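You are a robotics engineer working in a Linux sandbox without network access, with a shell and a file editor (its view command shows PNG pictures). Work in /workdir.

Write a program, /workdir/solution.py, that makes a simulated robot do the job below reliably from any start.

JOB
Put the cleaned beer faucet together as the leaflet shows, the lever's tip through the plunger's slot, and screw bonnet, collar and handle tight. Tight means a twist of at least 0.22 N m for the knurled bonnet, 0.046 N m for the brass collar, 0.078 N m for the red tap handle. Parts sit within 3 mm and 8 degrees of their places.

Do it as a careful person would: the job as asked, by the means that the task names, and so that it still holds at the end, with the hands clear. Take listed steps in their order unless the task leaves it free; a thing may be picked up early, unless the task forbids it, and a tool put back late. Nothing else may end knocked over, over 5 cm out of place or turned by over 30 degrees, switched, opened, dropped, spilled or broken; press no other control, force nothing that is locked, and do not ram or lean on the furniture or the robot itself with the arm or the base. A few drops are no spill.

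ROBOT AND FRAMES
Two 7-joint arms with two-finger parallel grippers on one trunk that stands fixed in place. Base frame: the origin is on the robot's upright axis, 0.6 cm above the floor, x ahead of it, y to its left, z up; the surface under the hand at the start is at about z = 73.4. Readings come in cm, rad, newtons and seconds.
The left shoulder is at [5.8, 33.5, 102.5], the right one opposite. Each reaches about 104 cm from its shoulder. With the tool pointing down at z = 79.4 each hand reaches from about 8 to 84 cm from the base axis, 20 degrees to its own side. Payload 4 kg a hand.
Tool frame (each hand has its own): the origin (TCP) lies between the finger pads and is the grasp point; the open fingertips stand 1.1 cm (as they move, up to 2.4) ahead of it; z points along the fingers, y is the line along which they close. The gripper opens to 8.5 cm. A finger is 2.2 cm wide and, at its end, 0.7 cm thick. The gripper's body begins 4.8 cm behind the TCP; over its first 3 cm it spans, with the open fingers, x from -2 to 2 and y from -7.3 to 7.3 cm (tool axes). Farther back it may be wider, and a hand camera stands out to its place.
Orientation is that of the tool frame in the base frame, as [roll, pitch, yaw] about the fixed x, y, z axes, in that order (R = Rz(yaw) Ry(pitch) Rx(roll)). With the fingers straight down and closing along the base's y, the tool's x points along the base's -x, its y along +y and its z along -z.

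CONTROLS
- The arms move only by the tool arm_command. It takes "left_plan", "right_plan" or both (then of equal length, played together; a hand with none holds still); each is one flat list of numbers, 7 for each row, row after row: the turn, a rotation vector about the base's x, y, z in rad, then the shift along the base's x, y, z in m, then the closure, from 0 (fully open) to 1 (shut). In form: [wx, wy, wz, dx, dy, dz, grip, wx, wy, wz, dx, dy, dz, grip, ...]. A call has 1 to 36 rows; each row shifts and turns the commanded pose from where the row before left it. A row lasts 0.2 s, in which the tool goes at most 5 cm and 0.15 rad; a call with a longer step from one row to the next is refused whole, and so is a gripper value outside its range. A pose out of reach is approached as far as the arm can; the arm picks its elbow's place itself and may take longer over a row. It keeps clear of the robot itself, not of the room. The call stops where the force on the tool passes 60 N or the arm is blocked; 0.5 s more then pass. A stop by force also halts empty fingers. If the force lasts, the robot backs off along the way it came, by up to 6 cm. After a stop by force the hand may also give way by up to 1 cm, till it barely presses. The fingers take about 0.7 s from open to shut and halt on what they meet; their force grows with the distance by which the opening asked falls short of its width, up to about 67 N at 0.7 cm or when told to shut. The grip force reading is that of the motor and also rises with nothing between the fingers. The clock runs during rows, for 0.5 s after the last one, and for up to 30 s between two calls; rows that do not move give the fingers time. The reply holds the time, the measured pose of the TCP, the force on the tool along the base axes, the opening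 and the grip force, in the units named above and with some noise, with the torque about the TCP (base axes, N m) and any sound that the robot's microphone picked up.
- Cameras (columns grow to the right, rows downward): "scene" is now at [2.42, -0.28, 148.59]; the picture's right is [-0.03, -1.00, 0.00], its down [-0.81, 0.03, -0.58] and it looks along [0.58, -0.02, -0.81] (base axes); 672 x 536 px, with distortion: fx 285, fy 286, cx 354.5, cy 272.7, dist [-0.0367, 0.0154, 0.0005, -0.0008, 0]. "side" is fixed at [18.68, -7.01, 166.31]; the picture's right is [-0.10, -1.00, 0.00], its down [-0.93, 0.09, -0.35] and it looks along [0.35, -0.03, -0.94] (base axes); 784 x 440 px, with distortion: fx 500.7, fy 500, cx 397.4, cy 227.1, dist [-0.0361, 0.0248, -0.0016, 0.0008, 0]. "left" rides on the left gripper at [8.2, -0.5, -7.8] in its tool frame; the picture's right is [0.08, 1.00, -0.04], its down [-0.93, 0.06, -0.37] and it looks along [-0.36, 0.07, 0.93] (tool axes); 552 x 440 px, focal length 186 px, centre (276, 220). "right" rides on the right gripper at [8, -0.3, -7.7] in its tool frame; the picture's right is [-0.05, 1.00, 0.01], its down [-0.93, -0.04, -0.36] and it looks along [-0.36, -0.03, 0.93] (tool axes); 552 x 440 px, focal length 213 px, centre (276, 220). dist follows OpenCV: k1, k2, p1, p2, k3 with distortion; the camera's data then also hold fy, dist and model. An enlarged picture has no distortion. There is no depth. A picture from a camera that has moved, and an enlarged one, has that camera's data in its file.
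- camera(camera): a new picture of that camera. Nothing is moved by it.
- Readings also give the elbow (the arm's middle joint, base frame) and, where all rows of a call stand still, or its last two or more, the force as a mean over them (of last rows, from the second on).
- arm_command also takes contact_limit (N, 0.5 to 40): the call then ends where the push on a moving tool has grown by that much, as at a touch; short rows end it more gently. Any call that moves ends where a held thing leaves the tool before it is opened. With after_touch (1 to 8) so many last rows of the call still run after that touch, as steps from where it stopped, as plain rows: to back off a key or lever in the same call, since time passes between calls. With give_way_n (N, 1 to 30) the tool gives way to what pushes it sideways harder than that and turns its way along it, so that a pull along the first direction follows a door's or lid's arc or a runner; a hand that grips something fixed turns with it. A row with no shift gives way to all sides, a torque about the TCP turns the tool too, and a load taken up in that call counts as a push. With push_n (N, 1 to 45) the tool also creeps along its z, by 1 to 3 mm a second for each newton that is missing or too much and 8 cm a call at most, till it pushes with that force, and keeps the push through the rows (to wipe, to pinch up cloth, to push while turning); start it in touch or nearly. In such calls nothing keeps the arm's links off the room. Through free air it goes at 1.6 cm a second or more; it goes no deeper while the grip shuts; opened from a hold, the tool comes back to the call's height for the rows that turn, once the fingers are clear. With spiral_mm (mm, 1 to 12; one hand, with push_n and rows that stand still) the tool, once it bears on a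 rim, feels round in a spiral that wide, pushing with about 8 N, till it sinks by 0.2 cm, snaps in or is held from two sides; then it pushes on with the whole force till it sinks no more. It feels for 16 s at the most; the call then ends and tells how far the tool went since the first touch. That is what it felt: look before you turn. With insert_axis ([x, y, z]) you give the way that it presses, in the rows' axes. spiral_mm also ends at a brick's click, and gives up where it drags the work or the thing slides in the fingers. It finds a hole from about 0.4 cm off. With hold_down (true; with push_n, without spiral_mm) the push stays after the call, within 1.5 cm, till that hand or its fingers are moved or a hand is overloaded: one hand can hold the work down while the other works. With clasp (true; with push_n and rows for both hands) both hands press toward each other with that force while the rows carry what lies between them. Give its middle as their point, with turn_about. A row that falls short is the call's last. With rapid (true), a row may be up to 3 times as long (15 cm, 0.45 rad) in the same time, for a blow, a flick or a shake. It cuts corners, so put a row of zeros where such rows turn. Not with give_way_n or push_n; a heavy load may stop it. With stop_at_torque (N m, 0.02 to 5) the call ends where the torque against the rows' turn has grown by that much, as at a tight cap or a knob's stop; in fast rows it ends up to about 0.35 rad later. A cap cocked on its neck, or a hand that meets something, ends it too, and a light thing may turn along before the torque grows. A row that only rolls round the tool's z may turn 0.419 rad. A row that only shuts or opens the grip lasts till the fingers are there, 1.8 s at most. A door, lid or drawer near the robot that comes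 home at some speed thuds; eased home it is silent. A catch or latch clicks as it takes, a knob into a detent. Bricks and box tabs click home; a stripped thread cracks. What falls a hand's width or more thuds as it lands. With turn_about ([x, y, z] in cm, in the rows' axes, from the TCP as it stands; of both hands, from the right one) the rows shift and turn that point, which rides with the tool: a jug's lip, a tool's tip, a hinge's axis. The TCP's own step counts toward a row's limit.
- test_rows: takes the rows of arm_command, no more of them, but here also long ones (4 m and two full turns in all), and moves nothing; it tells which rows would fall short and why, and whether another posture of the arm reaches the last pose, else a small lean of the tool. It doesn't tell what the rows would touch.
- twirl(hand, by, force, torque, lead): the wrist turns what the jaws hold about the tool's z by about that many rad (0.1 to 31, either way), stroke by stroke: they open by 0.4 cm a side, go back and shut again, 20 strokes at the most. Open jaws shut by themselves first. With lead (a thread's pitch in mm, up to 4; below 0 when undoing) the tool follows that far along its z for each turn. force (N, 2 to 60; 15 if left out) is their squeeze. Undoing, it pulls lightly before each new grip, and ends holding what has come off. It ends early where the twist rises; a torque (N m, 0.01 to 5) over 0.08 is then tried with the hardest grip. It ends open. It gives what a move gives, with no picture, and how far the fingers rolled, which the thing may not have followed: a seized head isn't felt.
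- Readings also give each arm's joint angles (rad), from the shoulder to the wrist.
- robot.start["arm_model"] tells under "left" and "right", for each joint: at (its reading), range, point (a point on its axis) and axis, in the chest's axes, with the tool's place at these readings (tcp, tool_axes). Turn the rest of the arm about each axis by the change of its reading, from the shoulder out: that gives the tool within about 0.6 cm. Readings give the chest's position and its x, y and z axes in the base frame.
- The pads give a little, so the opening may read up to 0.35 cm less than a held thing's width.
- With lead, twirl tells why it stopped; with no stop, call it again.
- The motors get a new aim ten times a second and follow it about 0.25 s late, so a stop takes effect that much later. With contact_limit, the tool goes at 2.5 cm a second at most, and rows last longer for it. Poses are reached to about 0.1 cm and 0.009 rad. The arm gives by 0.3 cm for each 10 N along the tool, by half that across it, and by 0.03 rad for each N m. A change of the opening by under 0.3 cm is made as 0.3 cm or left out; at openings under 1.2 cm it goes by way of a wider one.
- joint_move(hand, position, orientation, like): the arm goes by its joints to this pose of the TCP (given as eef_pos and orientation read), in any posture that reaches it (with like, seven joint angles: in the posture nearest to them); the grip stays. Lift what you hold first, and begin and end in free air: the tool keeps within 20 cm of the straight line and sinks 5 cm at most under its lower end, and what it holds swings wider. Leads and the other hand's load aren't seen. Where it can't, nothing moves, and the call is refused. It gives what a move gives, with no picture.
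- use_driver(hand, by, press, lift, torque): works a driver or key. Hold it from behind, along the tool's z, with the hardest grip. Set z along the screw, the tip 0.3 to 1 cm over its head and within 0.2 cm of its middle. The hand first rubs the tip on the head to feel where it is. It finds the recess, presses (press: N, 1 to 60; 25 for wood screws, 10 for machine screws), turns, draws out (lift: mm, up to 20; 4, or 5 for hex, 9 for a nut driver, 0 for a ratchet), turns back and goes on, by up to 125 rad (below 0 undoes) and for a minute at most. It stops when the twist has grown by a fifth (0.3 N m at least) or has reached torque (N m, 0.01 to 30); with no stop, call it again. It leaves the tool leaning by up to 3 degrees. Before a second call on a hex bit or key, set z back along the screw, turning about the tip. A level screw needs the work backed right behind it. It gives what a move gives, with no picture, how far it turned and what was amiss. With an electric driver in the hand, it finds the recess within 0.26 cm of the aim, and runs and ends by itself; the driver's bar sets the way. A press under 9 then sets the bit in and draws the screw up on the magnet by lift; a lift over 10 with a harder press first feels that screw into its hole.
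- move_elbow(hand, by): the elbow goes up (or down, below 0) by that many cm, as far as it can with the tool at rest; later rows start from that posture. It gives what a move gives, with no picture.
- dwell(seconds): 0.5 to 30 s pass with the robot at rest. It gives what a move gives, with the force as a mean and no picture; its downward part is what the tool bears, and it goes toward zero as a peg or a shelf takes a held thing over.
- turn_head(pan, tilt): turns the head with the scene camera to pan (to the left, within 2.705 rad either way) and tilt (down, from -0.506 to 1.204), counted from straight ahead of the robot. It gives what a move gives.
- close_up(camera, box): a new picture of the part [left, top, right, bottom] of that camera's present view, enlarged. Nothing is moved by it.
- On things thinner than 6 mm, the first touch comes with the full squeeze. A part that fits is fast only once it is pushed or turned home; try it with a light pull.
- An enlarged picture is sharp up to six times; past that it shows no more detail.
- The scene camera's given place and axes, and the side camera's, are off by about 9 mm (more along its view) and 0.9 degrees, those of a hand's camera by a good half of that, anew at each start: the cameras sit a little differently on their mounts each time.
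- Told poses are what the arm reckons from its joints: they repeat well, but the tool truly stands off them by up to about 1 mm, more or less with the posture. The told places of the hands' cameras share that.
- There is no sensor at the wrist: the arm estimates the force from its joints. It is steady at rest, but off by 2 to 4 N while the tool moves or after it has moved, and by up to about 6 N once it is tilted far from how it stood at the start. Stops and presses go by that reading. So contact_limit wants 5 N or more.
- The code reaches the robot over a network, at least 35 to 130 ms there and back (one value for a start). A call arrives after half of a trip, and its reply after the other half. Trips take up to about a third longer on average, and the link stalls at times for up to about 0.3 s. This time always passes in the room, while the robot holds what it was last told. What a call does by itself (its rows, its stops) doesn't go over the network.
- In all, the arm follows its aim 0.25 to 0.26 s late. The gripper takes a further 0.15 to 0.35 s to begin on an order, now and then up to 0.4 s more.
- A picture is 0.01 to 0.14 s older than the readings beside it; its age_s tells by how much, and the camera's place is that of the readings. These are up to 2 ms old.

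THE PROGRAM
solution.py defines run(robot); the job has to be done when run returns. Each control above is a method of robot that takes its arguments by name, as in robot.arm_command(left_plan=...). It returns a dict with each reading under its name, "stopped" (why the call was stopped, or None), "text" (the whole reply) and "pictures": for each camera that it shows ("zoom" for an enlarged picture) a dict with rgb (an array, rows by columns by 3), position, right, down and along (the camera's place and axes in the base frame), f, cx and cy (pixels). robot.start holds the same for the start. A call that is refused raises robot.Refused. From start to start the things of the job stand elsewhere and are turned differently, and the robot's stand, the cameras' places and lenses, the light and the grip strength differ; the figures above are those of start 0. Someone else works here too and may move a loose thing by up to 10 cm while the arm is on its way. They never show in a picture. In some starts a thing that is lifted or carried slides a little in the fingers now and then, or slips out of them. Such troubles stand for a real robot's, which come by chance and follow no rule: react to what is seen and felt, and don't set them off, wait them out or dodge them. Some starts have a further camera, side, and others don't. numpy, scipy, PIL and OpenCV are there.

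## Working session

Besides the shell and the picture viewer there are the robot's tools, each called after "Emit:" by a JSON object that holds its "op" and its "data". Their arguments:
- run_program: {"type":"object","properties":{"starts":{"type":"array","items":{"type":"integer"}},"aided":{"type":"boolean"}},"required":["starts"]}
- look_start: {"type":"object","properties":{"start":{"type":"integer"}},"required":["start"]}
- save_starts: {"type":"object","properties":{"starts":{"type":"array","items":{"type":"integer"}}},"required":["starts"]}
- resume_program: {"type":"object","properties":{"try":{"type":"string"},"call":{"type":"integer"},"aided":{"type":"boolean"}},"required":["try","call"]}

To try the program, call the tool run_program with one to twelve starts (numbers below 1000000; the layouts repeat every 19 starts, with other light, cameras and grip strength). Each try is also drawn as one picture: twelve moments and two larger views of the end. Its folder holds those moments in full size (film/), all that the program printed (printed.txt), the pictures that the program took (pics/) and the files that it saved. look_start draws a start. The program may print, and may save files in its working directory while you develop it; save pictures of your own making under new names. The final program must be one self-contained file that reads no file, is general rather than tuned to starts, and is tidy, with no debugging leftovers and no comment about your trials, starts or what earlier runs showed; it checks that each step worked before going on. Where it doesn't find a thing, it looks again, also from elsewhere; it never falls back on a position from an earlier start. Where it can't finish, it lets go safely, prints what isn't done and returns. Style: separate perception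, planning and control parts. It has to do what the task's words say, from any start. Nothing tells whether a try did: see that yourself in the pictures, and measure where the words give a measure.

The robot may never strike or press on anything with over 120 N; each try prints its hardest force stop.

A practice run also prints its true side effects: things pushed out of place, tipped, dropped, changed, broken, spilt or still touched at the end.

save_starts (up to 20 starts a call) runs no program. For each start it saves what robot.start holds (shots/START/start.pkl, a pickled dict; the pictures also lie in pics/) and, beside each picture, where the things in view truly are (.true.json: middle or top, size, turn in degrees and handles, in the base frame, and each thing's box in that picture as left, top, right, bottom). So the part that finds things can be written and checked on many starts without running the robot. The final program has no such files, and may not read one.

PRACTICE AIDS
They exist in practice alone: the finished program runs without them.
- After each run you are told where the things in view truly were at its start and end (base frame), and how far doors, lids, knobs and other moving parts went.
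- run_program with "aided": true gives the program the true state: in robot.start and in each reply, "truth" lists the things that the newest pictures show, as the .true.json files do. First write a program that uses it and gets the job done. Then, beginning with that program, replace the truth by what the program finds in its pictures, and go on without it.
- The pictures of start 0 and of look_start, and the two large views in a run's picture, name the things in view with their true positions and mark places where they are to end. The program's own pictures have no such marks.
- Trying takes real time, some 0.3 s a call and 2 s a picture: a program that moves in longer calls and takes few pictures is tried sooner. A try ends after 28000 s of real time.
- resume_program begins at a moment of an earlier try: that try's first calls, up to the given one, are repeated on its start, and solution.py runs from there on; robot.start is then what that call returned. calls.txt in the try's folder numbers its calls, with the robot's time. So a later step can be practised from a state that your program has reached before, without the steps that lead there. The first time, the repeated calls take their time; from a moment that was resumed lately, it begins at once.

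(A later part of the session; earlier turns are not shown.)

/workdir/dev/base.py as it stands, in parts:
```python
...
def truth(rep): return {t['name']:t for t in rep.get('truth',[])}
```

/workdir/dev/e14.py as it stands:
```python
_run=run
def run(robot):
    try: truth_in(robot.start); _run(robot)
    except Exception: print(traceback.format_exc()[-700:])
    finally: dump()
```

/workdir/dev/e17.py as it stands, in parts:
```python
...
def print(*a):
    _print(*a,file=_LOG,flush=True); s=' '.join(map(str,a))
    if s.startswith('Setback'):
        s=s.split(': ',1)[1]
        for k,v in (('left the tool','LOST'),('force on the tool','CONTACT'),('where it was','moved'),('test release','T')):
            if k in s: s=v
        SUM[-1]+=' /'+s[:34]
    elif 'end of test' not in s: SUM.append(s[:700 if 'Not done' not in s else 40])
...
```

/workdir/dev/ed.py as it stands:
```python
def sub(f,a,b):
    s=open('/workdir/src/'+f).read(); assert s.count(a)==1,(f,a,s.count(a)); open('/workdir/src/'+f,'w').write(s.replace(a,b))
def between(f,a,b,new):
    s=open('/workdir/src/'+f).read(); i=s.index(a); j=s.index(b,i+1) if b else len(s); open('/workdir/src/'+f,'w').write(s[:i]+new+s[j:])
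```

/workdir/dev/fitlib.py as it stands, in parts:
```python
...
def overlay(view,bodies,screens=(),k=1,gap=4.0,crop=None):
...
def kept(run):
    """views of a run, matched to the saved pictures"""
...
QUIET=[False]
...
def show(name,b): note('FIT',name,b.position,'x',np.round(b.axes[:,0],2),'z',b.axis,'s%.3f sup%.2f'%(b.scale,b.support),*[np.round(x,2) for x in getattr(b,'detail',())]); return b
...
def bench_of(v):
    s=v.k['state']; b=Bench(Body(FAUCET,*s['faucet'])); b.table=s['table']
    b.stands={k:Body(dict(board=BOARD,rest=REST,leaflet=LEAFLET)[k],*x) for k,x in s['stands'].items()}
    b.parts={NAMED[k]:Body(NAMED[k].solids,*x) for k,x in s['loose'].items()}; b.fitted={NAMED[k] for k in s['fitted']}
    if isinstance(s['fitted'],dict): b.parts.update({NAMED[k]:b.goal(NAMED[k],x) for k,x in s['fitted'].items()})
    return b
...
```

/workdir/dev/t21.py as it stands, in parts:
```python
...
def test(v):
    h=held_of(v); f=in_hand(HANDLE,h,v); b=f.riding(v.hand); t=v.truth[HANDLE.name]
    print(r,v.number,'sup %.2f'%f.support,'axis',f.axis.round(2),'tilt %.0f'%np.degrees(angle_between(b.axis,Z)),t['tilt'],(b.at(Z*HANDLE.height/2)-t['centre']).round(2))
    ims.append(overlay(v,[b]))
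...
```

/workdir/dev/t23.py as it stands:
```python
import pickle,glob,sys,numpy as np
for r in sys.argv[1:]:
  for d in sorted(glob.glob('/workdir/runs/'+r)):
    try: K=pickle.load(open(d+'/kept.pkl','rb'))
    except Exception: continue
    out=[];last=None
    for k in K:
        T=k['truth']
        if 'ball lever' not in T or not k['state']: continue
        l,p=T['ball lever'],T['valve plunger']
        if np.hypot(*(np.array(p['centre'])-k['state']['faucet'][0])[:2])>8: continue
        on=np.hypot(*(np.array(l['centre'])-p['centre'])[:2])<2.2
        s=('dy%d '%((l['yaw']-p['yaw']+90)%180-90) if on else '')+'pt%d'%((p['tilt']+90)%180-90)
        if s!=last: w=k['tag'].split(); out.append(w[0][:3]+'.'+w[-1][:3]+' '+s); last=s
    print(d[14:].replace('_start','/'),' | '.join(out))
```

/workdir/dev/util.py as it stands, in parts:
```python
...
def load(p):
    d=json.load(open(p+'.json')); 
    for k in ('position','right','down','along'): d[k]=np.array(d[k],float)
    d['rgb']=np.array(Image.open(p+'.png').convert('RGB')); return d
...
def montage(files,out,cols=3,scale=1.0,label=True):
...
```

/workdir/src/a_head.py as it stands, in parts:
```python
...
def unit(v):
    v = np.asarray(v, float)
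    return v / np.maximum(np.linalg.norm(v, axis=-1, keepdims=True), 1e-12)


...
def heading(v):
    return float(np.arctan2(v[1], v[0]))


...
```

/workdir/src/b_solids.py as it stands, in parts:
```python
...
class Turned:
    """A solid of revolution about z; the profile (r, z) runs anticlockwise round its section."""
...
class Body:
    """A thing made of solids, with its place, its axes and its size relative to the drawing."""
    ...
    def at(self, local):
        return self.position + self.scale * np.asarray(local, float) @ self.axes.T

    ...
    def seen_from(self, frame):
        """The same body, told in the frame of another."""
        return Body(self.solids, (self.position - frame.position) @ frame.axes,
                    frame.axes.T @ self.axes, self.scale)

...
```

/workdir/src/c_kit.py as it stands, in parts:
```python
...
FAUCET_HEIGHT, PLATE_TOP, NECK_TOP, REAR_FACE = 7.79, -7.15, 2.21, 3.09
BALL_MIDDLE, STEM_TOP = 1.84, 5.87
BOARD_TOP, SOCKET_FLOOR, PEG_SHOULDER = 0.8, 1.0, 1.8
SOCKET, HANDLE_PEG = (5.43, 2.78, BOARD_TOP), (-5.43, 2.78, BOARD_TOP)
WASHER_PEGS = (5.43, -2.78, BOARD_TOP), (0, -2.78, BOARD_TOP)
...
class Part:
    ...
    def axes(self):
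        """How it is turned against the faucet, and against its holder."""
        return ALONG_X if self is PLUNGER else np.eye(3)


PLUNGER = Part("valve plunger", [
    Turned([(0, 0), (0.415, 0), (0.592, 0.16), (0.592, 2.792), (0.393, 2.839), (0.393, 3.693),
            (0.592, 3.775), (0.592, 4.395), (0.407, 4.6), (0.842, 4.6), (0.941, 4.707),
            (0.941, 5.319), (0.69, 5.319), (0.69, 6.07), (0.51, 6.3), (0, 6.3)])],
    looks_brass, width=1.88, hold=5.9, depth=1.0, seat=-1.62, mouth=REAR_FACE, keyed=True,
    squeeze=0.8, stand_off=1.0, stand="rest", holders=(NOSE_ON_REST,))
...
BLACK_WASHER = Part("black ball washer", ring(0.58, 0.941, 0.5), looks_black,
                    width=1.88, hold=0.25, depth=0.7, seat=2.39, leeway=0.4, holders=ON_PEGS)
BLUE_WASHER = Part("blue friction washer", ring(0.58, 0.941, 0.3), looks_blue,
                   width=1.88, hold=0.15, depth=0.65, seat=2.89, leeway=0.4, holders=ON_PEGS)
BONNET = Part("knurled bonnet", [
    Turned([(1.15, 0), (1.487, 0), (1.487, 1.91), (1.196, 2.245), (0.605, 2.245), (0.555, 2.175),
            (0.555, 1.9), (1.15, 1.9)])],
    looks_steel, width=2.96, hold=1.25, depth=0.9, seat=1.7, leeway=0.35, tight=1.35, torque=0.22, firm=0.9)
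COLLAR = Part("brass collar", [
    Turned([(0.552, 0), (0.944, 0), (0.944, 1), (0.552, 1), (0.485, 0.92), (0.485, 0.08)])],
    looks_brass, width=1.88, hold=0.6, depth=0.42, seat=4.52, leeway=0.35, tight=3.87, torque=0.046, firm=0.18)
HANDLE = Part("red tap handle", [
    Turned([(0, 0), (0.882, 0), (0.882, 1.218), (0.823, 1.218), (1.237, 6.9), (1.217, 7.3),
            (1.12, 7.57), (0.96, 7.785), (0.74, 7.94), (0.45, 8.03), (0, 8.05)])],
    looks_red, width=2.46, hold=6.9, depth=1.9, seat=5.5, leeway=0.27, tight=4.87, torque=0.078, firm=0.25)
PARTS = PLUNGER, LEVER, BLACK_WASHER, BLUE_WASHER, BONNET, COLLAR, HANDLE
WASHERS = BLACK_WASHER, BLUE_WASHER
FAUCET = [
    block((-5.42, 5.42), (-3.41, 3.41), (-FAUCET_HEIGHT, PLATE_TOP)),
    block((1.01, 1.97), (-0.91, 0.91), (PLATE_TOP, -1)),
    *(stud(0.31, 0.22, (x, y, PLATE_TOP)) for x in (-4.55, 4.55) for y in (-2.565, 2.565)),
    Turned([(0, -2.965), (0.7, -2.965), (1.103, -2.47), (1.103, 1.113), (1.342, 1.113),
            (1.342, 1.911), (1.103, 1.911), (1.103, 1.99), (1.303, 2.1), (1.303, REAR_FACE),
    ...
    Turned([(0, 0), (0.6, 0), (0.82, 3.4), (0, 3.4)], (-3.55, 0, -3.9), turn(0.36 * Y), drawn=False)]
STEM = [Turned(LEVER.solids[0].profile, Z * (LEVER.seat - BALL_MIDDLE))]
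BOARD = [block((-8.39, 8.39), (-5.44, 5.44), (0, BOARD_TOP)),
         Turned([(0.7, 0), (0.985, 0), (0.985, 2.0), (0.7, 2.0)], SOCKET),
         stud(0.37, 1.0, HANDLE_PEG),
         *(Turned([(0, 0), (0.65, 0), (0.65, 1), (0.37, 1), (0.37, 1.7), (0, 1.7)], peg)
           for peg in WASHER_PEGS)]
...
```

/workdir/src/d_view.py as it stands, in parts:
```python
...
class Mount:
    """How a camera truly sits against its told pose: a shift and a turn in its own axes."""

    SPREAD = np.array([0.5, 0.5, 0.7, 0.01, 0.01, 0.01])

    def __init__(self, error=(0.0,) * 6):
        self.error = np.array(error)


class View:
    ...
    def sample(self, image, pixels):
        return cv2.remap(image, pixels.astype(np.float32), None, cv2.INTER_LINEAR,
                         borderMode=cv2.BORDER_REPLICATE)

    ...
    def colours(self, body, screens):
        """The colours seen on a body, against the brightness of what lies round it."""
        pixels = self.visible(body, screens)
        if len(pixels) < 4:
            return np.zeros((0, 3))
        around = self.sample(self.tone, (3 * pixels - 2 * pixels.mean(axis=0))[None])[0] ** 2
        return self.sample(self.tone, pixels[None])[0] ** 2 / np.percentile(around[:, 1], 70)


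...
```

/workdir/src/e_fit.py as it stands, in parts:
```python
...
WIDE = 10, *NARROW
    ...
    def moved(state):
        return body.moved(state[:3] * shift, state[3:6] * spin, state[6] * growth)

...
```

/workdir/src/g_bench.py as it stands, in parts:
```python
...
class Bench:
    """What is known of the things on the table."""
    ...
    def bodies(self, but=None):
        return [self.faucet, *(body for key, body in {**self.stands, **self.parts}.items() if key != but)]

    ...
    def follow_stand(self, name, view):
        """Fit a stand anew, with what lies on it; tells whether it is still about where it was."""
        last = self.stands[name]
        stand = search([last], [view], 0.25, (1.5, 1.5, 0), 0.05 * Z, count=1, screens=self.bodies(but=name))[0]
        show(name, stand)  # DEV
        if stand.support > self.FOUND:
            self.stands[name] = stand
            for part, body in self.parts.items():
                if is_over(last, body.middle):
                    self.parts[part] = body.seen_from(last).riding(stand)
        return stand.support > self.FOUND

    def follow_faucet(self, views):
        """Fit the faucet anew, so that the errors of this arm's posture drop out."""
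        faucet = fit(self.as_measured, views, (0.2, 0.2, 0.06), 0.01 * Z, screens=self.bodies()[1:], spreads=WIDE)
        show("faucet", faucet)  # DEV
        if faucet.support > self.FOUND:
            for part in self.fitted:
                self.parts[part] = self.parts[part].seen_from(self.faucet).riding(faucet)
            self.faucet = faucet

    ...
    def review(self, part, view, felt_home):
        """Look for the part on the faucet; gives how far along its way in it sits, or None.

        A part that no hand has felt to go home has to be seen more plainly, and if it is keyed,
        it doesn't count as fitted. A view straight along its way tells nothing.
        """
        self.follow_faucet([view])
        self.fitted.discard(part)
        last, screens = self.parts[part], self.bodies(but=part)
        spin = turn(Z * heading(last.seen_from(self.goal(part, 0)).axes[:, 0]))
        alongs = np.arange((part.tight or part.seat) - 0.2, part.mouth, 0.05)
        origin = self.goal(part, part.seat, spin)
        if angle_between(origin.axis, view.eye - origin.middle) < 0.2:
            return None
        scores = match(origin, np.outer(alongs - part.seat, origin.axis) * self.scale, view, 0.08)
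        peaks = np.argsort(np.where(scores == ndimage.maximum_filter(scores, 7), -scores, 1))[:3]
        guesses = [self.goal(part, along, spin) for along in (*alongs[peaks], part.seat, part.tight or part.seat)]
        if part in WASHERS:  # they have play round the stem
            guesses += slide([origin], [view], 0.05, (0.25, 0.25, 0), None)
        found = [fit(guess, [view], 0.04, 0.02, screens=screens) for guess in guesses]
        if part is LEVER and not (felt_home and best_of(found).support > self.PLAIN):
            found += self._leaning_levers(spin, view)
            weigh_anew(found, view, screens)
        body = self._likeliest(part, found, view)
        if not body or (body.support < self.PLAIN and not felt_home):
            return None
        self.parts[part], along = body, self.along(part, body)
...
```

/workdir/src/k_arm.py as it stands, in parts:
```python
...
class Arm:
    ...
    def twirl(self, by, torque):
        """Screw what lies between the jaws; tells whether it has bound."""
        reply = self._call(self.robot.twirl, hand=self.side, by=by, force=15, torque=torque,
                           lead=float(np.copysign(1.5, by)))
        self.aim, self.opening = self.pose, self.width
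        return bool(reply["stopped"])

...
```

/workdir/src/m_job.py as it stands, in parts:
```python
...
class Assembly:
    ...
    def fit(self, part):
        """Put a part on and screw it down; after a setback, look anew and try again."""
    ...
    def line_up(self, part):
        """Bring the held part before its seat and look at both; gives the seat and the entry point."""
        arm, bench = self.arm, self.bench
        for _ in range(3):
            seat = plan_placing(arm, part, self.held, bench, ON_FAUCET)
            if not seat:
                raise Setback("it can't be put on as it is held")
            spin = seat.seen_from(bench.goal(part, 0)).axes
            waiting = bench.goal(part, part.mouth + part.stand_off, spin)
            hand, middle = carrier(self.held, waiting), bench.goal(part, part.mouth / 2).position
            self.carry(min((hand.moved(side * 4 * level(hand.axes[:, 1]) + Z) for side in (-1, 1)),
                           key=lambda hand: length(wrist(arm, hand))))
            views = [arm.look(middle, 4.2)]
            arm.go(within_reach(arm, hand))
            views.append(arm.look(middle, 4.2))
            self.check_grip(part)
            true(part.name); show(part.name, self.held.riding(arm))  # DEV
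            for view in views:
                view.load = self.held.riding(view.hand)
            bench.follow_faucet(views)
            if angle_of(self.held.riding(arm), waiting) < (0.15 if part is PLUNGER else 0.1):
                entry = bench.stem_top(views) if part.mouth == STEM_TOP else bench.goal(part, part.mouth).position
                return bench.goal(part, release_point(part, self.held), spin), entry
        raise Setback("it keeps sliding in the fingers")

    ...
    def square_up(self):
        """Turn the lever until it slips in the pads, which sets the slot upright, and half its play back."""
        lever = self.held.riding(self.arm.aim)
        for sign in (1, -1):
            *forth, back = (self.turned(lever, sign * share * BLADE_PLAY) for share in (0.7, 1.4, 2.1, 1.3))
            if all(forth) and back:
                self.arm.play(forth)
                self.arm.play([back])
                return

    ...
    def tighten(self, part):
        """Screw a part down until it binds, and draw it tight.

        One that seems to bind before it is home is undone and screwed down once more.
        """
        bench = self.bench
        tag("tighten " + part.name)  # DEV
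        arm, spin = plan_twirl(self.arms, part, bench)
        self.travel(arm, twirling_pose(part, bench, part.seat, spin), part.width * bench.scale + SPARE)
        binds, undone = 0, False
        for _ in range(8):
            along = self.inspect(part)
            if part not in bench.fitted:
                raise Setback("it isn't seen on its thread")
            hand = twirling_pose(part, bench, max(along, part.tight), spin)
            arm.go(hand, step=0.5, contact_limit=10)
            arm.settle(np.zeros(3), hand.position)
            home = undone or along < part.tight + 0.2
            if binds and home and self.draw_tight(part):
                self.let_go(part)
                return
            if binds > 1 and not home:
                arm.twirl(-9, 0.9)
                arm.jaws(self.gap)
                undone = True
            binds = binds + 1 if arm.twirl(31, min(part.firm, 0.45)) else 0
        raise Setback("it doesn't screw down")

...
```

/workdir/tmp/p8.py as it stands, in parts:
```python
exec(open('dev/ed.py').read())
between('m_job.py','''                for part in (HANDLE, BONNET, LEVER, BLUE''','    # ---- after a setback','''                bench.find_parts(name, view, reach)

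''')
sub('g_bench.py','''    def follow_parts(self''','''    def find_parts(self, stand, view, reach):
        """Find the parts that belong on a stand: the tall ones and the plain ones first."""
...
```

```bash
cd /workdir; cat > dev/t26.py <<'E'
exec(open('/workdir/dev/fitlib.py').read())
O=pickle.load(open('/workdir/tmp/col.pkl','rb'))
M=np.array([1.09,1,.9])
print([(o[0],s,c.round(2)) for o in O for s,c in o[2].items() if c[2]<.7 or c[2]>1.1])
def f(k,test,name): return np.sort([np.mean(test(*(c/(o[2].get(s,M)/M)**k).T)) for o in O for n,s,c in o[3] if n==name and len(c)])
for part,rivals in ((PLUNGER,()),(BLACK_WASHER,(BLUE_WASHER,COLLAR)),(BLUE_WASHER,(BLACK_WASHER,)),(COLLAR,(BLACK_WASHER,BONNET)),(HANDLE,(PLUNGER,))):
    for k in (0,.6,1):
        print(part.name[:9],k,f(k,part.looks,part.name)[:5].round(2),*[(r.name[:5],f(k,part.looks,r.name)[[-20,-8,-3,-2,-1]].round(2).tolist()) for r in rivals])
E
python3 dev/t26.py
```

```text
[('043_start155', 'right', array([1.16, 1.  , 0.7 ], dtype=float32)), ('033_start125', 'left', array([1.07, 1.  , 0.66], dtype=float32)), ('030_start111', 'right', array([1.14, 1.  , 0.57], dtype=float32)), ('026_start106', 'right', array([0.99, 1.  , 1.1 ], dtype=float32)), ('021_start33', 'right', array([0.98, 1.  , 1.18], dtype=float32))]
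valve plu 0 [0.48 0.48 0.49 0.5  0.51]
valve plu 0.6 [0.54 0.56 0.56 0.57 0.57]
valve plu 1 [0.44 0.46 0.51 0.53 0.54]
black bal 0 [0.08 0.43 0.49 0.54 0.84] ('blue ', [0.37, 0.44, 0.6, 0.81, 0.87]) ('brass', [0.26, 0.36, 0.4, 0.42, 0.66])
black bal 0.6 [0.64 0.84 0.87 0.89 0.9 ] ('blue ', [0.34, 0.4, 0.45, 0.45, 0.48]) ('brass', [0.26, 0.38, 0.44, 0.54, 0.59])
black bal 1 [0.51 0.56 0.84 0.87 0.89] ('blue ', [0.37, 0.41, 0.44, 0.49, 0.55]) ('brass', [0.26, 0.43, 0.61, 0.63, 0.66])
blue fric 0 [0.25 0.51 0.58 0.6  0.6 ] ('black', [0.0, 0.0, 0.03, 0.6, 0.6])
blue fric 0.6 [0.64 0.64 0.64 0.65 0.65] ('black', [0.0, 0.0, 0.02, 0.02, 0.05])
blue fric 1 [0.63 0.64 0.65 0.65 0.65] ('black', [0.0, 0.26, 0.75, 0.92, 0.96])
brass col 0 [0.4  0.58 0.58 0.64 0.65] ('black', [0.11, 0.39, 0.64, 0.77, 0.92]) ('knurl', [0.21, 0.3, 0.47, 0.71, 0.72])
brass col 0.6 [0.44 0.5  0.55 0.64 0.64] ('black', [0.01, 0.04, 0.15, 0.15, 0.47]) ('knurl', [0.17, 0.21, 0.29, 0.29, 0.33])
brass col 1 [0.33 0.41 0.41 0.44 0.45] ('black', [0.01, 0.03, 0.08, 0.1, 0.11]) ('knurl', [0.18, 0.2, 0.21, 0.28, 0.3])
red tap h 0 [0.28 0.31 0.32 0.33 0.34] ('valve', [0.02, 0.04, 0.05, 0.06, 0.09])
red tap h 0.6 [0.33 0.33 0.34 0.35 0.36] ('valve', [0.02, 0.03, 0.04, 0.05, 0.06])
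red tap h 1 [0.3  0.34 0.35 0.35 0.35] ('valve', [0.02, 0.04, 0.05, 0.06, 0.07])
```

```bash
cd /workdir; grep -c "cast" src/d_view.py; grep -h "TWIST\|'lead'" runs/046_start165/log.txt | sed -E 's/ p\[.*J\[[^]]*\]//' | cut -c1-250 | tail -9; grep -h "'lead'" runs/04[36]*/log.txt | sed -E 's/.*J\[[^]]*\]//; s/[-0-9.]+/N/g' | cut -c1-200 | sort | uniq -c; tail -22 runs/045_start165/calls.txt | cut -c1-150 | head -14
```

```text
0
  [537.8] l  {'by': 31, 'force': 15, 'torque': 0.18, 'lead': 1.5} fingers rolled: 14.661 | strokes: 6
  [587.3] l  {'by': 31, 'force': 15, 'torque': 0.18, 'lead': 1.5} fingers rolled: 7.383 | strokes: 5 | stopped: the twist at the wrist rose to the torque asked for
    TWIST brass collar 0.00 rel 64 dy2 pt4
    TWIST brass collar 0.21 rel 63 dy2 pt4
  [711.3] l  {'by': 31, 'force': 15, 'torque': 0.25, 'lead': 1.5} fingers rolled: 14.486 | strokes: 6
  [761.1] l  {'by': 31, 'force': 15, 'torque': 0.25, 'lead': 1.5} fingers rolled: 7.54 | strokes: 5 | stopped: the twist at the wrist rose to the torque asked for
    TWIST red tap handle 0.19 rel 347 dy-2 pt4
    TWIST red tap handle 0.19 rel 346 dy-2 pt4
    TWIST red tap handle 1.08 rel 346 dy-2 pt4
     28  fingers rolled: N | strokes: N
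     35  fingers rolled: N | strokes: N | stopped: the twist at the wrist rose to the torque asked for
225 641.5 s close_up
226 643.0 s arm_command
227 643.1 s close_up
228 646.3 s arm_command
229 647.3 s arm_command
230 648.3 s arm_command
231 711.2 s twirl
232 711.3 s close_up
233 715.3 s arm_command
234 716.3 s arm_command
235 717.3 s arm_command
236 718.3 s arm_command
237 762.2 s twirl
238 762.4 s close_up
```

```bash
cd /workdir; grep "FIT faucet\|^## [it]" runs/046_start166/log.txt | sed -E 's/ +FIT faucet \[ *([^]]*)\].*sup/\1 /; s/ cpu.*//; s/ +/ /g; s/(\.[0-9][0-9])[0-9]/\1/g' | tr '\n' '|'; echo; python3 - <<'E'
exec(open('/workdir/dev/fitlib.py').read())
K=kept('046_start166')
vs=[v for v in K if v.tag=='insert brass collar']; vs=[vs[0],vs[1],vs[-1]]; b=bench_of(vs[-1])
montage([overlay(v,[b.faucet],b.bodies()[1:],k=2)[150:800,250:850] for v in vs],'/workdir/tmp/a.png',cols=3,scale=.8)
E
```

```text
57.14 -23.23 81.79 0.56 |## insert valve plunger|57.18 -23.27 81.80 0.54 |57.18 -23.25 81.80 0.49 |## insert ball lever|57.14 -23.22 81.76 0.40 |57.18 -23.22 81.79 0.46 |## insert black ball washer|57.14 -23.22 81.78 0.51 |57.13 -23.27 81.79 0.53 |## insert blue friction washer|57.15 -23.24 81.79 0.49 |57.13 -23.24 81.80 0.48 |## insert knurled bonnet|57.13 -23.22 81.79 0.49 |57.05 -23.21 81.80 0.47 |## tighten knurled bonnet|57.09 -23.20 81.80 0.47 |57.20 -23.27 81.79 0.49 |57.14 -23.23 81.78 0.45 |## insert brass collar|57.05 -23.16 81.82 0.39 |57.05 -23.19 81.80 0.46 |57.08 -23.19 81.79 0.42 |57.14 -23.23 81.78 0.40 |## tighten brass collar|57.06 -23.22 81.80 0.49 |57.19 -23.27 81.78 0.43 |57.17 -23.23 81.78 0.49 |## insert red tap handle|57.05 -23.18 81.81 0.41 |57.03 -23.18 81.79 0.49 |## tighten red tap handle|57.06 -23.19 81.79 0.52 |57.16 -23.28 81.78 0.44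 |57.19 -23.25 81.78 0.47 |
```

View /workdir/tmp/a.png

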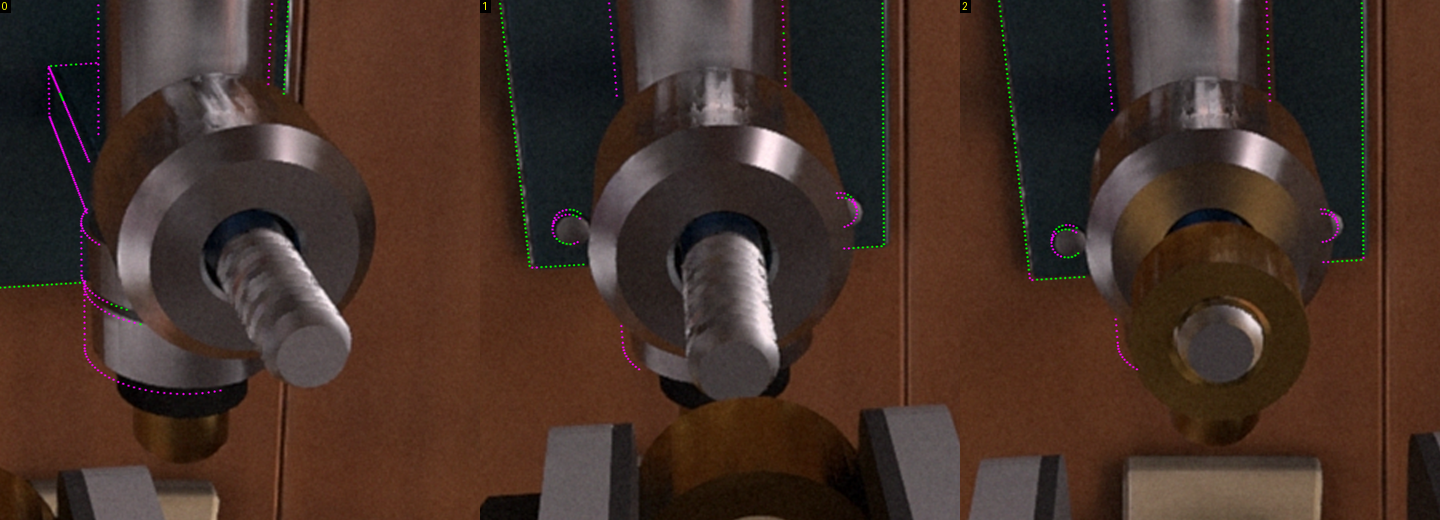

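```bash
cd /workdir; export OMP_NUM_THREADS=1; cat > dev/t27.py <<'E'
# review: error of along and support, for threaded parts
exec(open('/workdir/dev/fitlib.py').read())
QUIET[0]=True; S=[]
_l=Bench._likeliest
def lk(self,part,c,view,least=0):
    return _l(self,part,c,view,0)
Bench._likeliest=lk
import collections; T=collections.defaultdict(list)
for r in [d.split('/')[-1] for p in sys.argv[1:] for d in sorted(glob.glob(f'/workdir/runs/{p}*'))]:
    try: V=kept(r)
    except Exception: continue
    for part in PARTS[1:]:
        vs=[v for v in V if v.tag=='insert '+part.name and not v.k['state']['held']][-1:]+[v for v in V if v.tag=='tighten '+part.name][:2]
        for v in vs:
            b=bench_of(v); b.as_measured=bench_of([u for u in V if u.tag=='stock'][0]).faucet
            a=b.review(part,v,True)
            if a is None: print(r,v.number,'none'); continue
            t=(v.truth[part.name]['centre'][2]-v.truth['valve plunger']['centre'][2]-.07)/b.scale-part.height/2
            T[part.name].append((a-t,b.parts[part].support,b.faucet.support,r[-3:]))
    del V
for k,R in T.items():
    a=np.array([x[:3] for x in R]); print(k[:8],len(a),'err',np.percentile(a[:,0],[0,5,50,95,100]).round(2),R[a[:,0].argmax()][3],'sd %.3f'%a[:,0].std(),'sup',np.sort(a[:,1])[:3].round(2),R[a[:,1].argmin()][3],'f',np.sort(a[:,2])[:2].round(2))
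E
python3 dev/t27.py 046 043 037 032 > tmp/t27_before.txt 2>&1 &
sleep 4; python3 - <<'E'
exec(open('dev/ed.py').read())
G,D,C,M='g_bench.py','d_view.py','c_kit.py','m_job.py'
sub(D,'''    """How a camera truly sits against its told pose: a shift and a turn in its own axes."""''','''    """How a camera truly sits against its told pose (a shift and a turn in its own axes), and its colour cast."""''')
sub(D,'''        self.error = np.array(error)
''','''        self.error, self.cast = np.array(error), np.ones(3)
''')
sub(D,'''        return self.sample(self.tone, pixels[None])[0] ** 2 / np.percentile(around[:, 1], 70)
''','''        return self.sample(self.tone, pixels[None])[0] ** 2 / np.percentile(around[:, 1], 70) / self.mount.cast

    def balance(self, body, colour, screens):
        """Take the camera's cast from a body of about that colour; some of the tint may be the body's own."""
        colours = self.colours(body, screens) * self.mount.cast
        if len(colours):
            tint = np.median(colours, axis=0) / colour
            self.mount.cast = (tint / tint[1]) ** 0.6
''')
sub(C,'''BOARD_TOP, SOCKET_FLOOR, PEG_SHOULDER = 0.8, 1.0, 1.8
''','''BOARD_TOP, SOCKET_FLOOR, PEG_SHOULDER, BOARD_COLOUR = 0.8, 1.0, 1.8, (1.09, 1.0, 0.9)
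''')
sub(C,'''STEM = [''','''CAPPED_FAUCET = FAUCET + [Turned(BONNET.solids[0].profile, Z * BONNET.tight)]
STEM = [''')
sub(G,'''            self.stands[name] = stand
''','''            self.stands[name] = stand
            if stand.solids is BOARD:
                view.balance(stand, BOARD_COLOUR, self.bodies(but=name))
''')
between(G,'    def follow_faucet(','            for part in self.fitted:','''    def follow_faucet(self, views, next_part):
        """Fit the faucet anew, so that the errors of this arm's posture drop out.

        It may seem to lean, so that the camera's errors drop out at its neck rather than at its plate.
        """
        capped, known = next_part in (COLLAR, HANDLE), self.as_measured
        guess = Body(CAPPED_FAUCET if capped else FAUCET, known.position, known.axes, self.scale)
        found = fit(guess, views, (0.2, 0.2, 0.06), 0.01, screens=self.bodies(but=capped and BONNET)[1:], spreads=WIDE)
        show("faucet", found)  # DEV
        if found.support > self.FOUND:
            faucet = known.moved(found.at(Z * NECK_TOP) - known.at(Z * NECK_TOP),
                                 Z * heading(found.seen_from(known).axes[:, 0]))
''')
sub(G,'self.follow_faucet([view])','self.follow_faucet([view], part)')
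sub(M,'bench.follow_faucet(views)','bench.follow_faucet(views, part)')
E
python3 dev/t27.py 046 043 037 032; wait; cat tmp/t27_before.txt
```

```text
032_start119 131 none
ball lev 26 err [-0.18 -0.14 -0.01  0.07  0.09] 167 sd 0.069 sup [0.52 0.53 0.57] 120 f [0. 0.]
black ba 26 err [-0.2  -0.14 -0.01  0.06  0.09] 153 sd 0.071 sup [0.47 0.49 0.51] 122 f [0. 0.]
blue fri 25 err [-0.19 -0.16 -0.01  0.08  0.12] 124 sd 0.075 sup [0.7  0.71 0.74] 120 f [0. 0.]
knurled  78 err [-0.11 -0.08 -0.02  0.09  0.11] 119 sd 0.051 sup [0.58 0.58 0.61] 167 f [0. 0.]
brass co 78 err [-0.18 -0.09  0.01  0.08  0.12] 159 sd 0.062 sup [0.44 0.53 0.57] 166 f [0. 0.]
red tap  78 err [-0.41 -0.18 -0.06  0.08  0.13] 121 sd 0.097 sup [0.67 0.7  0.7 ] 167 f [0. 0.]
032_start119 131 none
ball lev 26 err [-0.18 -0.14 -0.03  0.07  0.14] 167 sd 0.073 sup [0.52 0.53 0.58] 120 f [0.46 0.46]
black ba 26 err [-0.19 -0.13 -0.03  0.07  0.09] 153 sd 0.066 sup [0.49 0.52 0.52] 166 f [0.42 0.49]
blue fri 25 err [-0.19 -0.15 -0.    0.08  0.18] 159 sd 0.080 sup [0.7  0.72 0.74] 120 f [0.45 0.48]
knurled  78 err [-0.1  -0.09 -0.02  0.09  0.11] 119 sd 0.051 sup [0.5  0.53 0.56] 167 f [0.44 0.47]
brass co 78 err [-0.25 -0.14 -0.01  0.1   0.18] 148 sd 0.079 sup [0.3  0.39 0.57] 166 f [0.42 0.43]
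red tap  78 err [-0.41 -0.2  -0.06  0.08  0.18] 166 sd 0.102 sup [0.65 0.67 0.67] 167 f [0.44 0.45]
```

```bash
cd /workdir; export OMP_NUM_THREADS=1; python3 - <<'E'
exec(open('dev/ed.py').read())
G,D,C,M='g_bench.py','d_view.py','c_kit.py','m_job.py'
sub(G,'''        if part in WASHERS:  # they have play round the stem
''','''        guesses += [guesses[0].moved(aside * unit(np.cross(origin.axis, view.eye - origin.position)))
                    for aside in (-0.12, 0.12)]
        if part in WASHERS:  # they have play round the stem
''')
sub(C,'torque=0.046, firm=0.18','torque=0.046, firm=0.14')
sub(C,'torque=0.078, firm=0.25','torque=0.078, firm=0.16')
sub(M,'arm.twirl(31, min(part.firm, 0.45))','arm.twirl(31, part.firm / 2)')
sub(M,'(0.7, 1.4, 2.1, 1.3)','(0.7, 1.4, 2.1, 1.2)')
E
python3 dev/t27.py 046 043; dev/mk.sh dev/e14.py
```

```text
ball lev 10 err [-0.09 -0.06 -0.01  0.08  0.09] 167 sd 0.047 sup [0.57 0.63 0.65] 167 f [0. 0.]
black ba 10 err [-0.18 -0.16 -0.03  0.05  0.06] 159 sd 0.084 sup [0.49 0.51 0.61] 166 f [0. 0.]
blue fri 10 err [-0.19 -0.12  0.01  0.12  0.17] 160 sd 0.087 sup [0.72 0.74 0.86] 166 f [0. 0.]
knurled  30 err [-0.07 -0.06  0.    0.08  0.1 ] 157 sd 0.042 sup [0.58 0.58 0.66] 167 f [0. 0.]
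brass co 30 err [-0.06 -0.05  0.03  0.09  0.12] 159 sd 0.048 sup [0.44 0.53 0.57] 166 f [0. 0.]
red tap  30 err [-0.18 -0.15 -0.03  0.09  0.09] 156 sd 0.080 sup [0.67 0.7  0.71] 167 f [0. 0.]
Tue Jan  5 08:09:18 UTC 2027
```

Emit:
{"op": "run_program", "data": {"starts": [165,169,170,171,172,173], "aided": true}}

```text
start 165: the program ran to its end; ended at 784 s after 266 calls; force stops 0; side effects: none; picture: runs/047_start165/film.png
truly, at the start (base frame, cm): valve plunger middle [59.0, -24.1, 76.1], turned -54.0 degrees; ball lever middle [42.1, 13.1, 77.9], turned -122.0 degrees; black ball washer middle [37.1, 16.3, 75.7], turned -123.0 degrees; blue friction washer middle [40.0, 21.1, 75.6], turned 84.0 degrees; knurled bonnet middle [44.1, 24.6, 75.6], turned -36.0 degrees; brass collar middle [43.1, 15.9, 74.9], turned 163.0 degrees; red tap handle middle [48.1, 22.9, 78.6], turned 113.0 degrees; plunger rest middle [58.4, -23.3, 74.8], turned -54.0 degrees; drying board middle [42.6, 19.5, 75.0], turned -122.0 degrees
truly, at the end (base frame, cm): valve plunger middle [56.7, -5.9, 81.6], turned -81.0 degrees; ball lever middle [56.5, -4.3, 84.5], turned -80.0 degrees; black ball washer middle [56.5, -4.3, 84.4], turned 173.0 degrees; blue friction washer middle [56.6, -4.3, 84.8], turned -28.0 degrees; knurled bonnet middle [56.5, -4.3, 84.2], turned -39.0 degrees; brass collar middle [56.5, -4.3, 86.3], turned -16.0 degrees; red tap handle middle [56.5, -4.3, 91.0], turned -96.0 degrees; white spacer middle [48.5, -55.1, 75.5], turned -46.0 degrees; white spacer middle [47.8, -63.7, 75.5], turned -125.0 degrees; rubber bumper middle [53.8, -68.4, 74.4], turned -82.0 degrees; rubber bumper middle [61.7, -67.2, 74.4],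 turned -82.0 degrees; scrap tray middle [63.2, -51.6, 74.9], turned -72.0 degrees; black rod grip middle [71.6, -65.7, 77.1], turned -82.0 degrees
The knurled bonnet stands 0.93 N m.
The brass collar stands 0.18 N m.
The red tap handle stands 1.17 N m.
The faucet is together; bonnet, collar and handle are tight.

start 169: the program ran to its end; ended at 865 s after 287 calls; force stops 0; side effects: none; picture: runs/047_start169/film.png
truly, at the start (base frame, cm): valve plunger middle [61.0, -25.2, 76.6], turned -75.0 degrees; ball lever middle [54.6, 16.6, 78.4], turned -58.0 degrees; black ball washer middle [49.9, 13.7, 76.2], turned -44.0 degrees; blue friction washer middle [46.8, 18.2, 76.1], turned -44.0 degrees; knurled bonnet middle [43.3, 21.7, 76.1], turned 73.0 degrees; brass collar middle [50.8, 20.8, 75.4], turned -24.0 degrees; red tap handle middle [48.7, 26.0, 79.0], turned 159.0 degrees; drying board middle [49.3, 19.8, 75.5], turned -58.0 degrees; plunger rest middle [60.8, -24.3, 75.3], turned -75.0 degrees; faucet leaflet middle [81.1, -17.5, 88.2], turned -93.0 degrees
truly, at the end (base frame, cm): valve plunger middle [55.4, -7.6, 81.9], turned -83.0 degrees; ball lever middle [55.2, -6.0, 84.7], turned -82.0 degrees; black ball washer middle [55.2, -6.0, 84.6], turned -7.0 degrees; blue friction washer middle [55.2, -6.0, 85.0], turned -9.0 degrees; knurled bonnet middle [55.2, -6.1, 84.5], turned -41.0 degrees; brass collar middle [55.2, -6.0, 86.4], turned -174.0 degrees; red tap handle middle [55.2, -6.0, 91.0], turned 24.0 degrees; white spacer middle [50.7, -59.9, 75.9], turned -68.0 degrees; white spacer middle [49.8, -63.1, 75.9], turned -83.0 degrees; rubber bumper middle [50.6, -70.0, 75.0], turned -83.0 degrees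; rubber bumper middle [58.5, -69.1, 75.0], turned -83.0 degrees; black rod grip middle [68.4, -67.9, 77.6], turned -83.0 degrees; scrap tray middle [69.3, -55.3, 75.5], turned -46.0 degrees
The knurled bonnet stands 0.89 N m.
The brass collar stands 0.42 N m.
The red tap handle stands 0.18 N m.
The faucet is together; bonnet, collar and handle are tight.

start 170: the program ran to its end; ended at 884 s after 278 calls; force stops 0; side effects: none; picture: runs/047_start170/film.png
truly, at the start (base frame, cm): valve plunger middle [69.0, -15.9, 75.5], turned -40.0 degrees; ball lever middle [53.7, 24.9, 77.2], turned -63.0 degrees; black ball washer middle [48.9, 22.6, 75.1], turned -50.0 degrees; blue friction washer middle [46.3, 27.2, 75.0], turned 105.0 degrees; knurled bonnet middle [43.3, 32.7, 74.9], turned -98.0 degrees; brass collar middle [50.0, 30.2, 74.3], turned -7.0 degrees; red tap handle middle [50.3, 34.8, 77.8], turned 98.0 degrees; drying board middle [48.9, 28.5, 74.4], turned -63.0 degrees; plunger rest middle [68.3, -15.3, 74.2], turned -40.0 degrees
truly, at the end (base frame, cm): valve plunger middle [62.6, 6.8, 80.6], turned -80.0 degrees; ball lever middle [62.3, 8.3, 83.3], turned -77.0 degrees; black ball washer middle [62.3, 8.2, 83.3], turned -77.0 degrees; blue friction washer middle [62.3, 8.3, 83.6], turned 67.0 degrees; knurled bonnet middle [62.4, 8.3, 83.1], turned -113.0 degrees; brass collar middle [62.3, 8.3, 85.0], turned 109.0 degrees; red tap handle middle [62.3, 8.3, 89.4], turned -160.0 degrees; white spacer middle [54.4, -52.8, 74.9], turned -44.0 degrees; rubber bumper middle [60.9, -55.9, 74.0], turned -81.0 degrees; white spacer middle [62.9, -44.1, 74.9], turned -89.0 degrees; rubber bumper middle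 [68.8, -54.5, 74.0], turned -81.0 degrees; drying board middle [48.9, 28.5, 74.4], turned -63.0 degrees; red player middle [64.3, -81.9, 74.1], turned -81.0 degrees
The knurled bonnet stands 1.23 N m.
The brass collar stands 0.74 N m.
The red tap handle stands 0.49 N m.
The faucet is together; bonnet, collar and handle are tight.

start 171: the program ran to its end; ended at 752 s after 264 calls; force stops 0; side effects: none; picture: runs/047_start171/film.png
truly, at the start (base frame, cm): valve plunger middle [59.7, -33.6, 75.8], turned -103.0 degrees; ball lever middle [54.0, 7.2, 77.5], turned -69.0 degrees; black ball washer middle [48.8, 5.1, 75.4], turned -57.0 degrees; blue friction washer middle [46.8, 10.1, 75.3], turned -64.0 degrees; knurled bonnet middle [46.1, 14.1, 75.3], turned -115.0 degrees; brass collar middle [50.4, 13.4, 74.6], turned 43.0 degrees; red tap handle middle [49.8, 18.8, 78.2], turned 97.0 degrees; drying board middle [49.4, 11.2, 74.7], turned -69.0 degrees; plunger rest middle [59.9, -32.7, 74.5], turned -103.0 degrees
truly, at the end (base frame, cm): valve plunger middle [57.1, -14.4, 81.0], turned -89.0 degrees; ball lever middle [57.0, -12.9, 83.8], turned -86.0 degrees; black ball washer middle [57.1, -12.9, 83.7], turned -71.0 degrees; blue friction washer middle [57.1, -12.8, 84.1], turned -83.0 degrees; knurled bonnet middle [57.1, -12.9, 83.5], turned 85.0 degrees; brass collar middle [57.0, -12.9, 85.5], turned 103.0 degrees; red tap handle middle [57.0, -12.9, 90.0], turned 159.0 degrees; white spacer middle [48.6, -56.9, 75.2], turned -56.0 degrees; white spacer middle [48.2, -67.5, 75.2], turned -89.0 degrees; rubber bumper middle [46.1, -76.1, 74.3], turned -89.0 degrees; scrap tray middle [58.8, -63.7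, 74.7], turned -56.0 degrees; rubber bumper middle [54.1, -76.0, 74.3], turned -89.0 degrees; black rod grip middle [64.1, -75.8, 76.9], turned -89.0 degrees; plunger rest middle [59.9, -32.7, 74.5], turned -102.0 degrees
The knurled bonnet stands 0.79 N m.
The brass collar stands 0.24 N m.
The red tap handle stands 0.43 N m.
The faucet is together; bonnet, collar and handle are tight.

start 172: the program ran to its end; ended at 740 s after 272 calls; force stops 0; side effects: none; picture: runs/047_start172/film.png
truly, at the start (base frame, cm): valve plunger middle [72.3, -19.2, 75.6], turned -75.0 degrees; ball lever middle [55.2, 12.3, 77.3], turned -50.0 degrees; black ball washer middle [51.2, 9.0, 75.2], turned 130.0 degrees; blue friction washer middle [47.8, 12.9, 75.1], turned 140.0 degrees; knurled bonnet middle [43.7, 14.9, 75.1], turned 48.0 degrees; brass collar middle [50.6, 17.1, 74.5], turned 21.0 degrees; red tap handle middle [47.2, 20.5, 77.9], turned -162.0 degrees; drying board middle [49.8, 14.6, 74.6], turned -50.0 degrees
truly, at the end (base frame, cm): valve plunger middle [63.7, -5.2, 80.7], turned -79.0 degrees; ball lever middle [63.4, -3.8, 83.3], turned -77.0 degrees; black ball washer middle [63.4, -3.7, 83.2], turned 176.0 degrees; blue friction washer middle [63.4, -3.7, 83.6], turned 112.0 degrees; knurled bonnet middle [63.4, -3.8, 83.1], turned 145.0 degrees; brass collar middle [63.4, -3.8, 84.9], turned -140.0 degrees; red tap handle middle [63.4, -3.8, 89.3], turned 51.0 degrees; white spacer middle [57.0, -58.5, 75.0], turned -20.0 degrees; white spacer middle [64.0, -51.7, 75.0], turned -121.0 degrees; rubber bumper middle [62.4, -67.9, 74.2], turned -80.0 degrees; rubber bumper middle [70.3, -66.5, 74.2], turned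 -80.0 degrees
The knurled bonnet stands 0.86 N m.
The brass collar stands 0.26 N m.
The red tap handle stands 0.64 N m.
The faucet is together; bonnet, collar and handle are tight.

start 173: the program ran to its end; ended at 847 s after 265 calls; force stops 0; side effects: none; picture: runs/047_start173/film.png
truly, at the start (base frame, cm): valve plunger middle [61.0, -28.7, 76.2], turned -56.0 degrees; ball lever middle [50.7, 13.4, 78.0], turned -95.0 degrees; black ball washer middle [45.1, 13.8, 75.8], turned -106.0 degrees; blue friction washer middle [45.6, 19.2, 75.7], turned 88.0 degrees; knurled bonnet middle [45.2, 23.9, 75.7], turned -85.0 degrees; brass collar middle [51.0, 20.9, 75.1], turned 56.0 degrees; red tap handle middle [50.4, 26.6, 78.6], turned -62.0 degrees; drying board middle [48.4, 19.1, 75.1], turned -95.0 degrees; plunger rest middle [60.5, -27.9, 74.9], turned -56.0 degrees
truly, at the end (base frame, cm): valve plunger middle [58.4, -5.6, 81.5], turned -98.0 degrees; ball lever middle [58.6, -4.0, 84.2], turned -97.0 degrees; black ball washer middle [58.7, -4.0, 84.2], turned -130.0 degrees; blue friction washer middle [58.6, -4.0, 84.6], turned 87.0 degrees; knurled bonnet middle [58.6, -4.0, 84.0], turned 130.0 degrees; brass collar middle [58.6, -4.0, 85.9], turned -24.0 degrees; red tap handle middle [58.6, -4.0, 90.5], turned 174.0 degrees; white spacer middle [41.6, -60.1, 75.7], turned -65.0 degrees; rubber bumper middle [38.4, -64.9, 74.6], turned -98.0 degrees; rubber bumper middle [46.3, -65.9, 74.6], turned -98.0 degrees; white spacer middle [45.8, -47.0, 75.7], turned -89.0 degrees; black rod grip middle [56.2, -67.3, 77.6], turned -98.0 degrees; scrap tray middle [54.5, -55.8, 75.1], turned -71.0 degrees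; red player middle [33.9, -90.8, 74.8], turned -98.0 degrees; red player middle [41.8, -91.8, 74.8], turned -98.0 degrees; plunger rest middle [60.5, -27.9, 74.9], turned -56.0 degrees
The knurled bonnet stands 1.34 N m.
The brass collar stands 0.44 N m.
The red tap handle stands 0.55 N m.
The faucet is together; bonnet, collar and handle are tight.
```

```bash
cd /workdir; python3 dev/t23.py '047*'; for r in runs/047*; do grep TWIST $r/log.txt | awk '{printf "%s %s/%s  ", substr($2,1,1),$(NF-4),$(NF-2)} END{print ""}'; done; grep -h "'lead'" runs/047*/log.txt | sed -E 's/.*J\[[^]]*\]//; s/[-0-9.]+/N/g' | cut -c1-200 | sort | uniq -c
```

```text
047/165 ins.plu pt0 | ins.plu pt6 | ins.lev dy1 pt6 | ins.lev dy1 pt0
047/169 ins.plu pt1 | ins.plu pt3 | ins.lev dy0 pt3 | ins.lev dy1 pt0
047/170 ins.plu pt0 | ins.plu pt6 | ins.lev dy1 pt6 | ins.lev dy3 pt2 | ins.was dy3 pt3
047/171 ins.plu pt1 | ins.plu pt11 | ins.lev dy0 pt11 | ins.lev dy3 pt2
047/172 ins.plu pt1 | ins.plu pt7 | ins.lev dy0 pt7 | ins.lev dy3 pt1 | ins.was dy2 pt1
047/173 ins.plu pt3 | ins.plu pt7 | ins.lev dy1 pt7 | ins.lev dy1 pt10
k 0.33/62  k 0.41/59  k 0.84/54  k 0.84/48  k 0.93/41  b 0.18/64  r 0.07/346  r 0.14/344  r 1.17/344  
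k 0.62/52  k 0.62/52  k 0.62/52  k 0.81/47  k 0.89/41  k 0.89/41  k 0.89/41  b 0.06/270  b 0.06/269  b 0.42/268  r 0.07/113  r 0.07/111  r 0.10/109  r 0.18/106  
k 0.42/352  k 0.56/349  k 0.83/345  k 0.87/339  k 0.89/332  k 1.23/324  b 0.03/188  b 0.04/187  b 0.74/186  r 0.10/277  r 0.49/277  
k 0.56/176  k 0.56/175  k 0.56/175  k 0.79/175  k 0.79/171  k 0.79/171  k 0.79/171  b 0.02/192  b 0.04/191  b 0.24/190  r 0.09/245  r 0.43/245  
k 0.38/239  k 0.60/237  k 0.60/232  k 0.65/227  k 0.67/223  k 0.67/222  k 0.86/222  b 0.07/299  b 0.07/298  b 0.26/297  r 0.08/131  r 0.08/129  r 0.64/128  
k 0.46/248  k 0.50/244  k 0.50/241  k 0.73/234  k 1.34/226  b 0.03/73  b 0.44/73  r 0.55/271  
     18  fingers rolled: N | strokes: N
     18  fingers rolled: N | strokes: N | stopped: the twist at the wrist rose to the torque asked for
```

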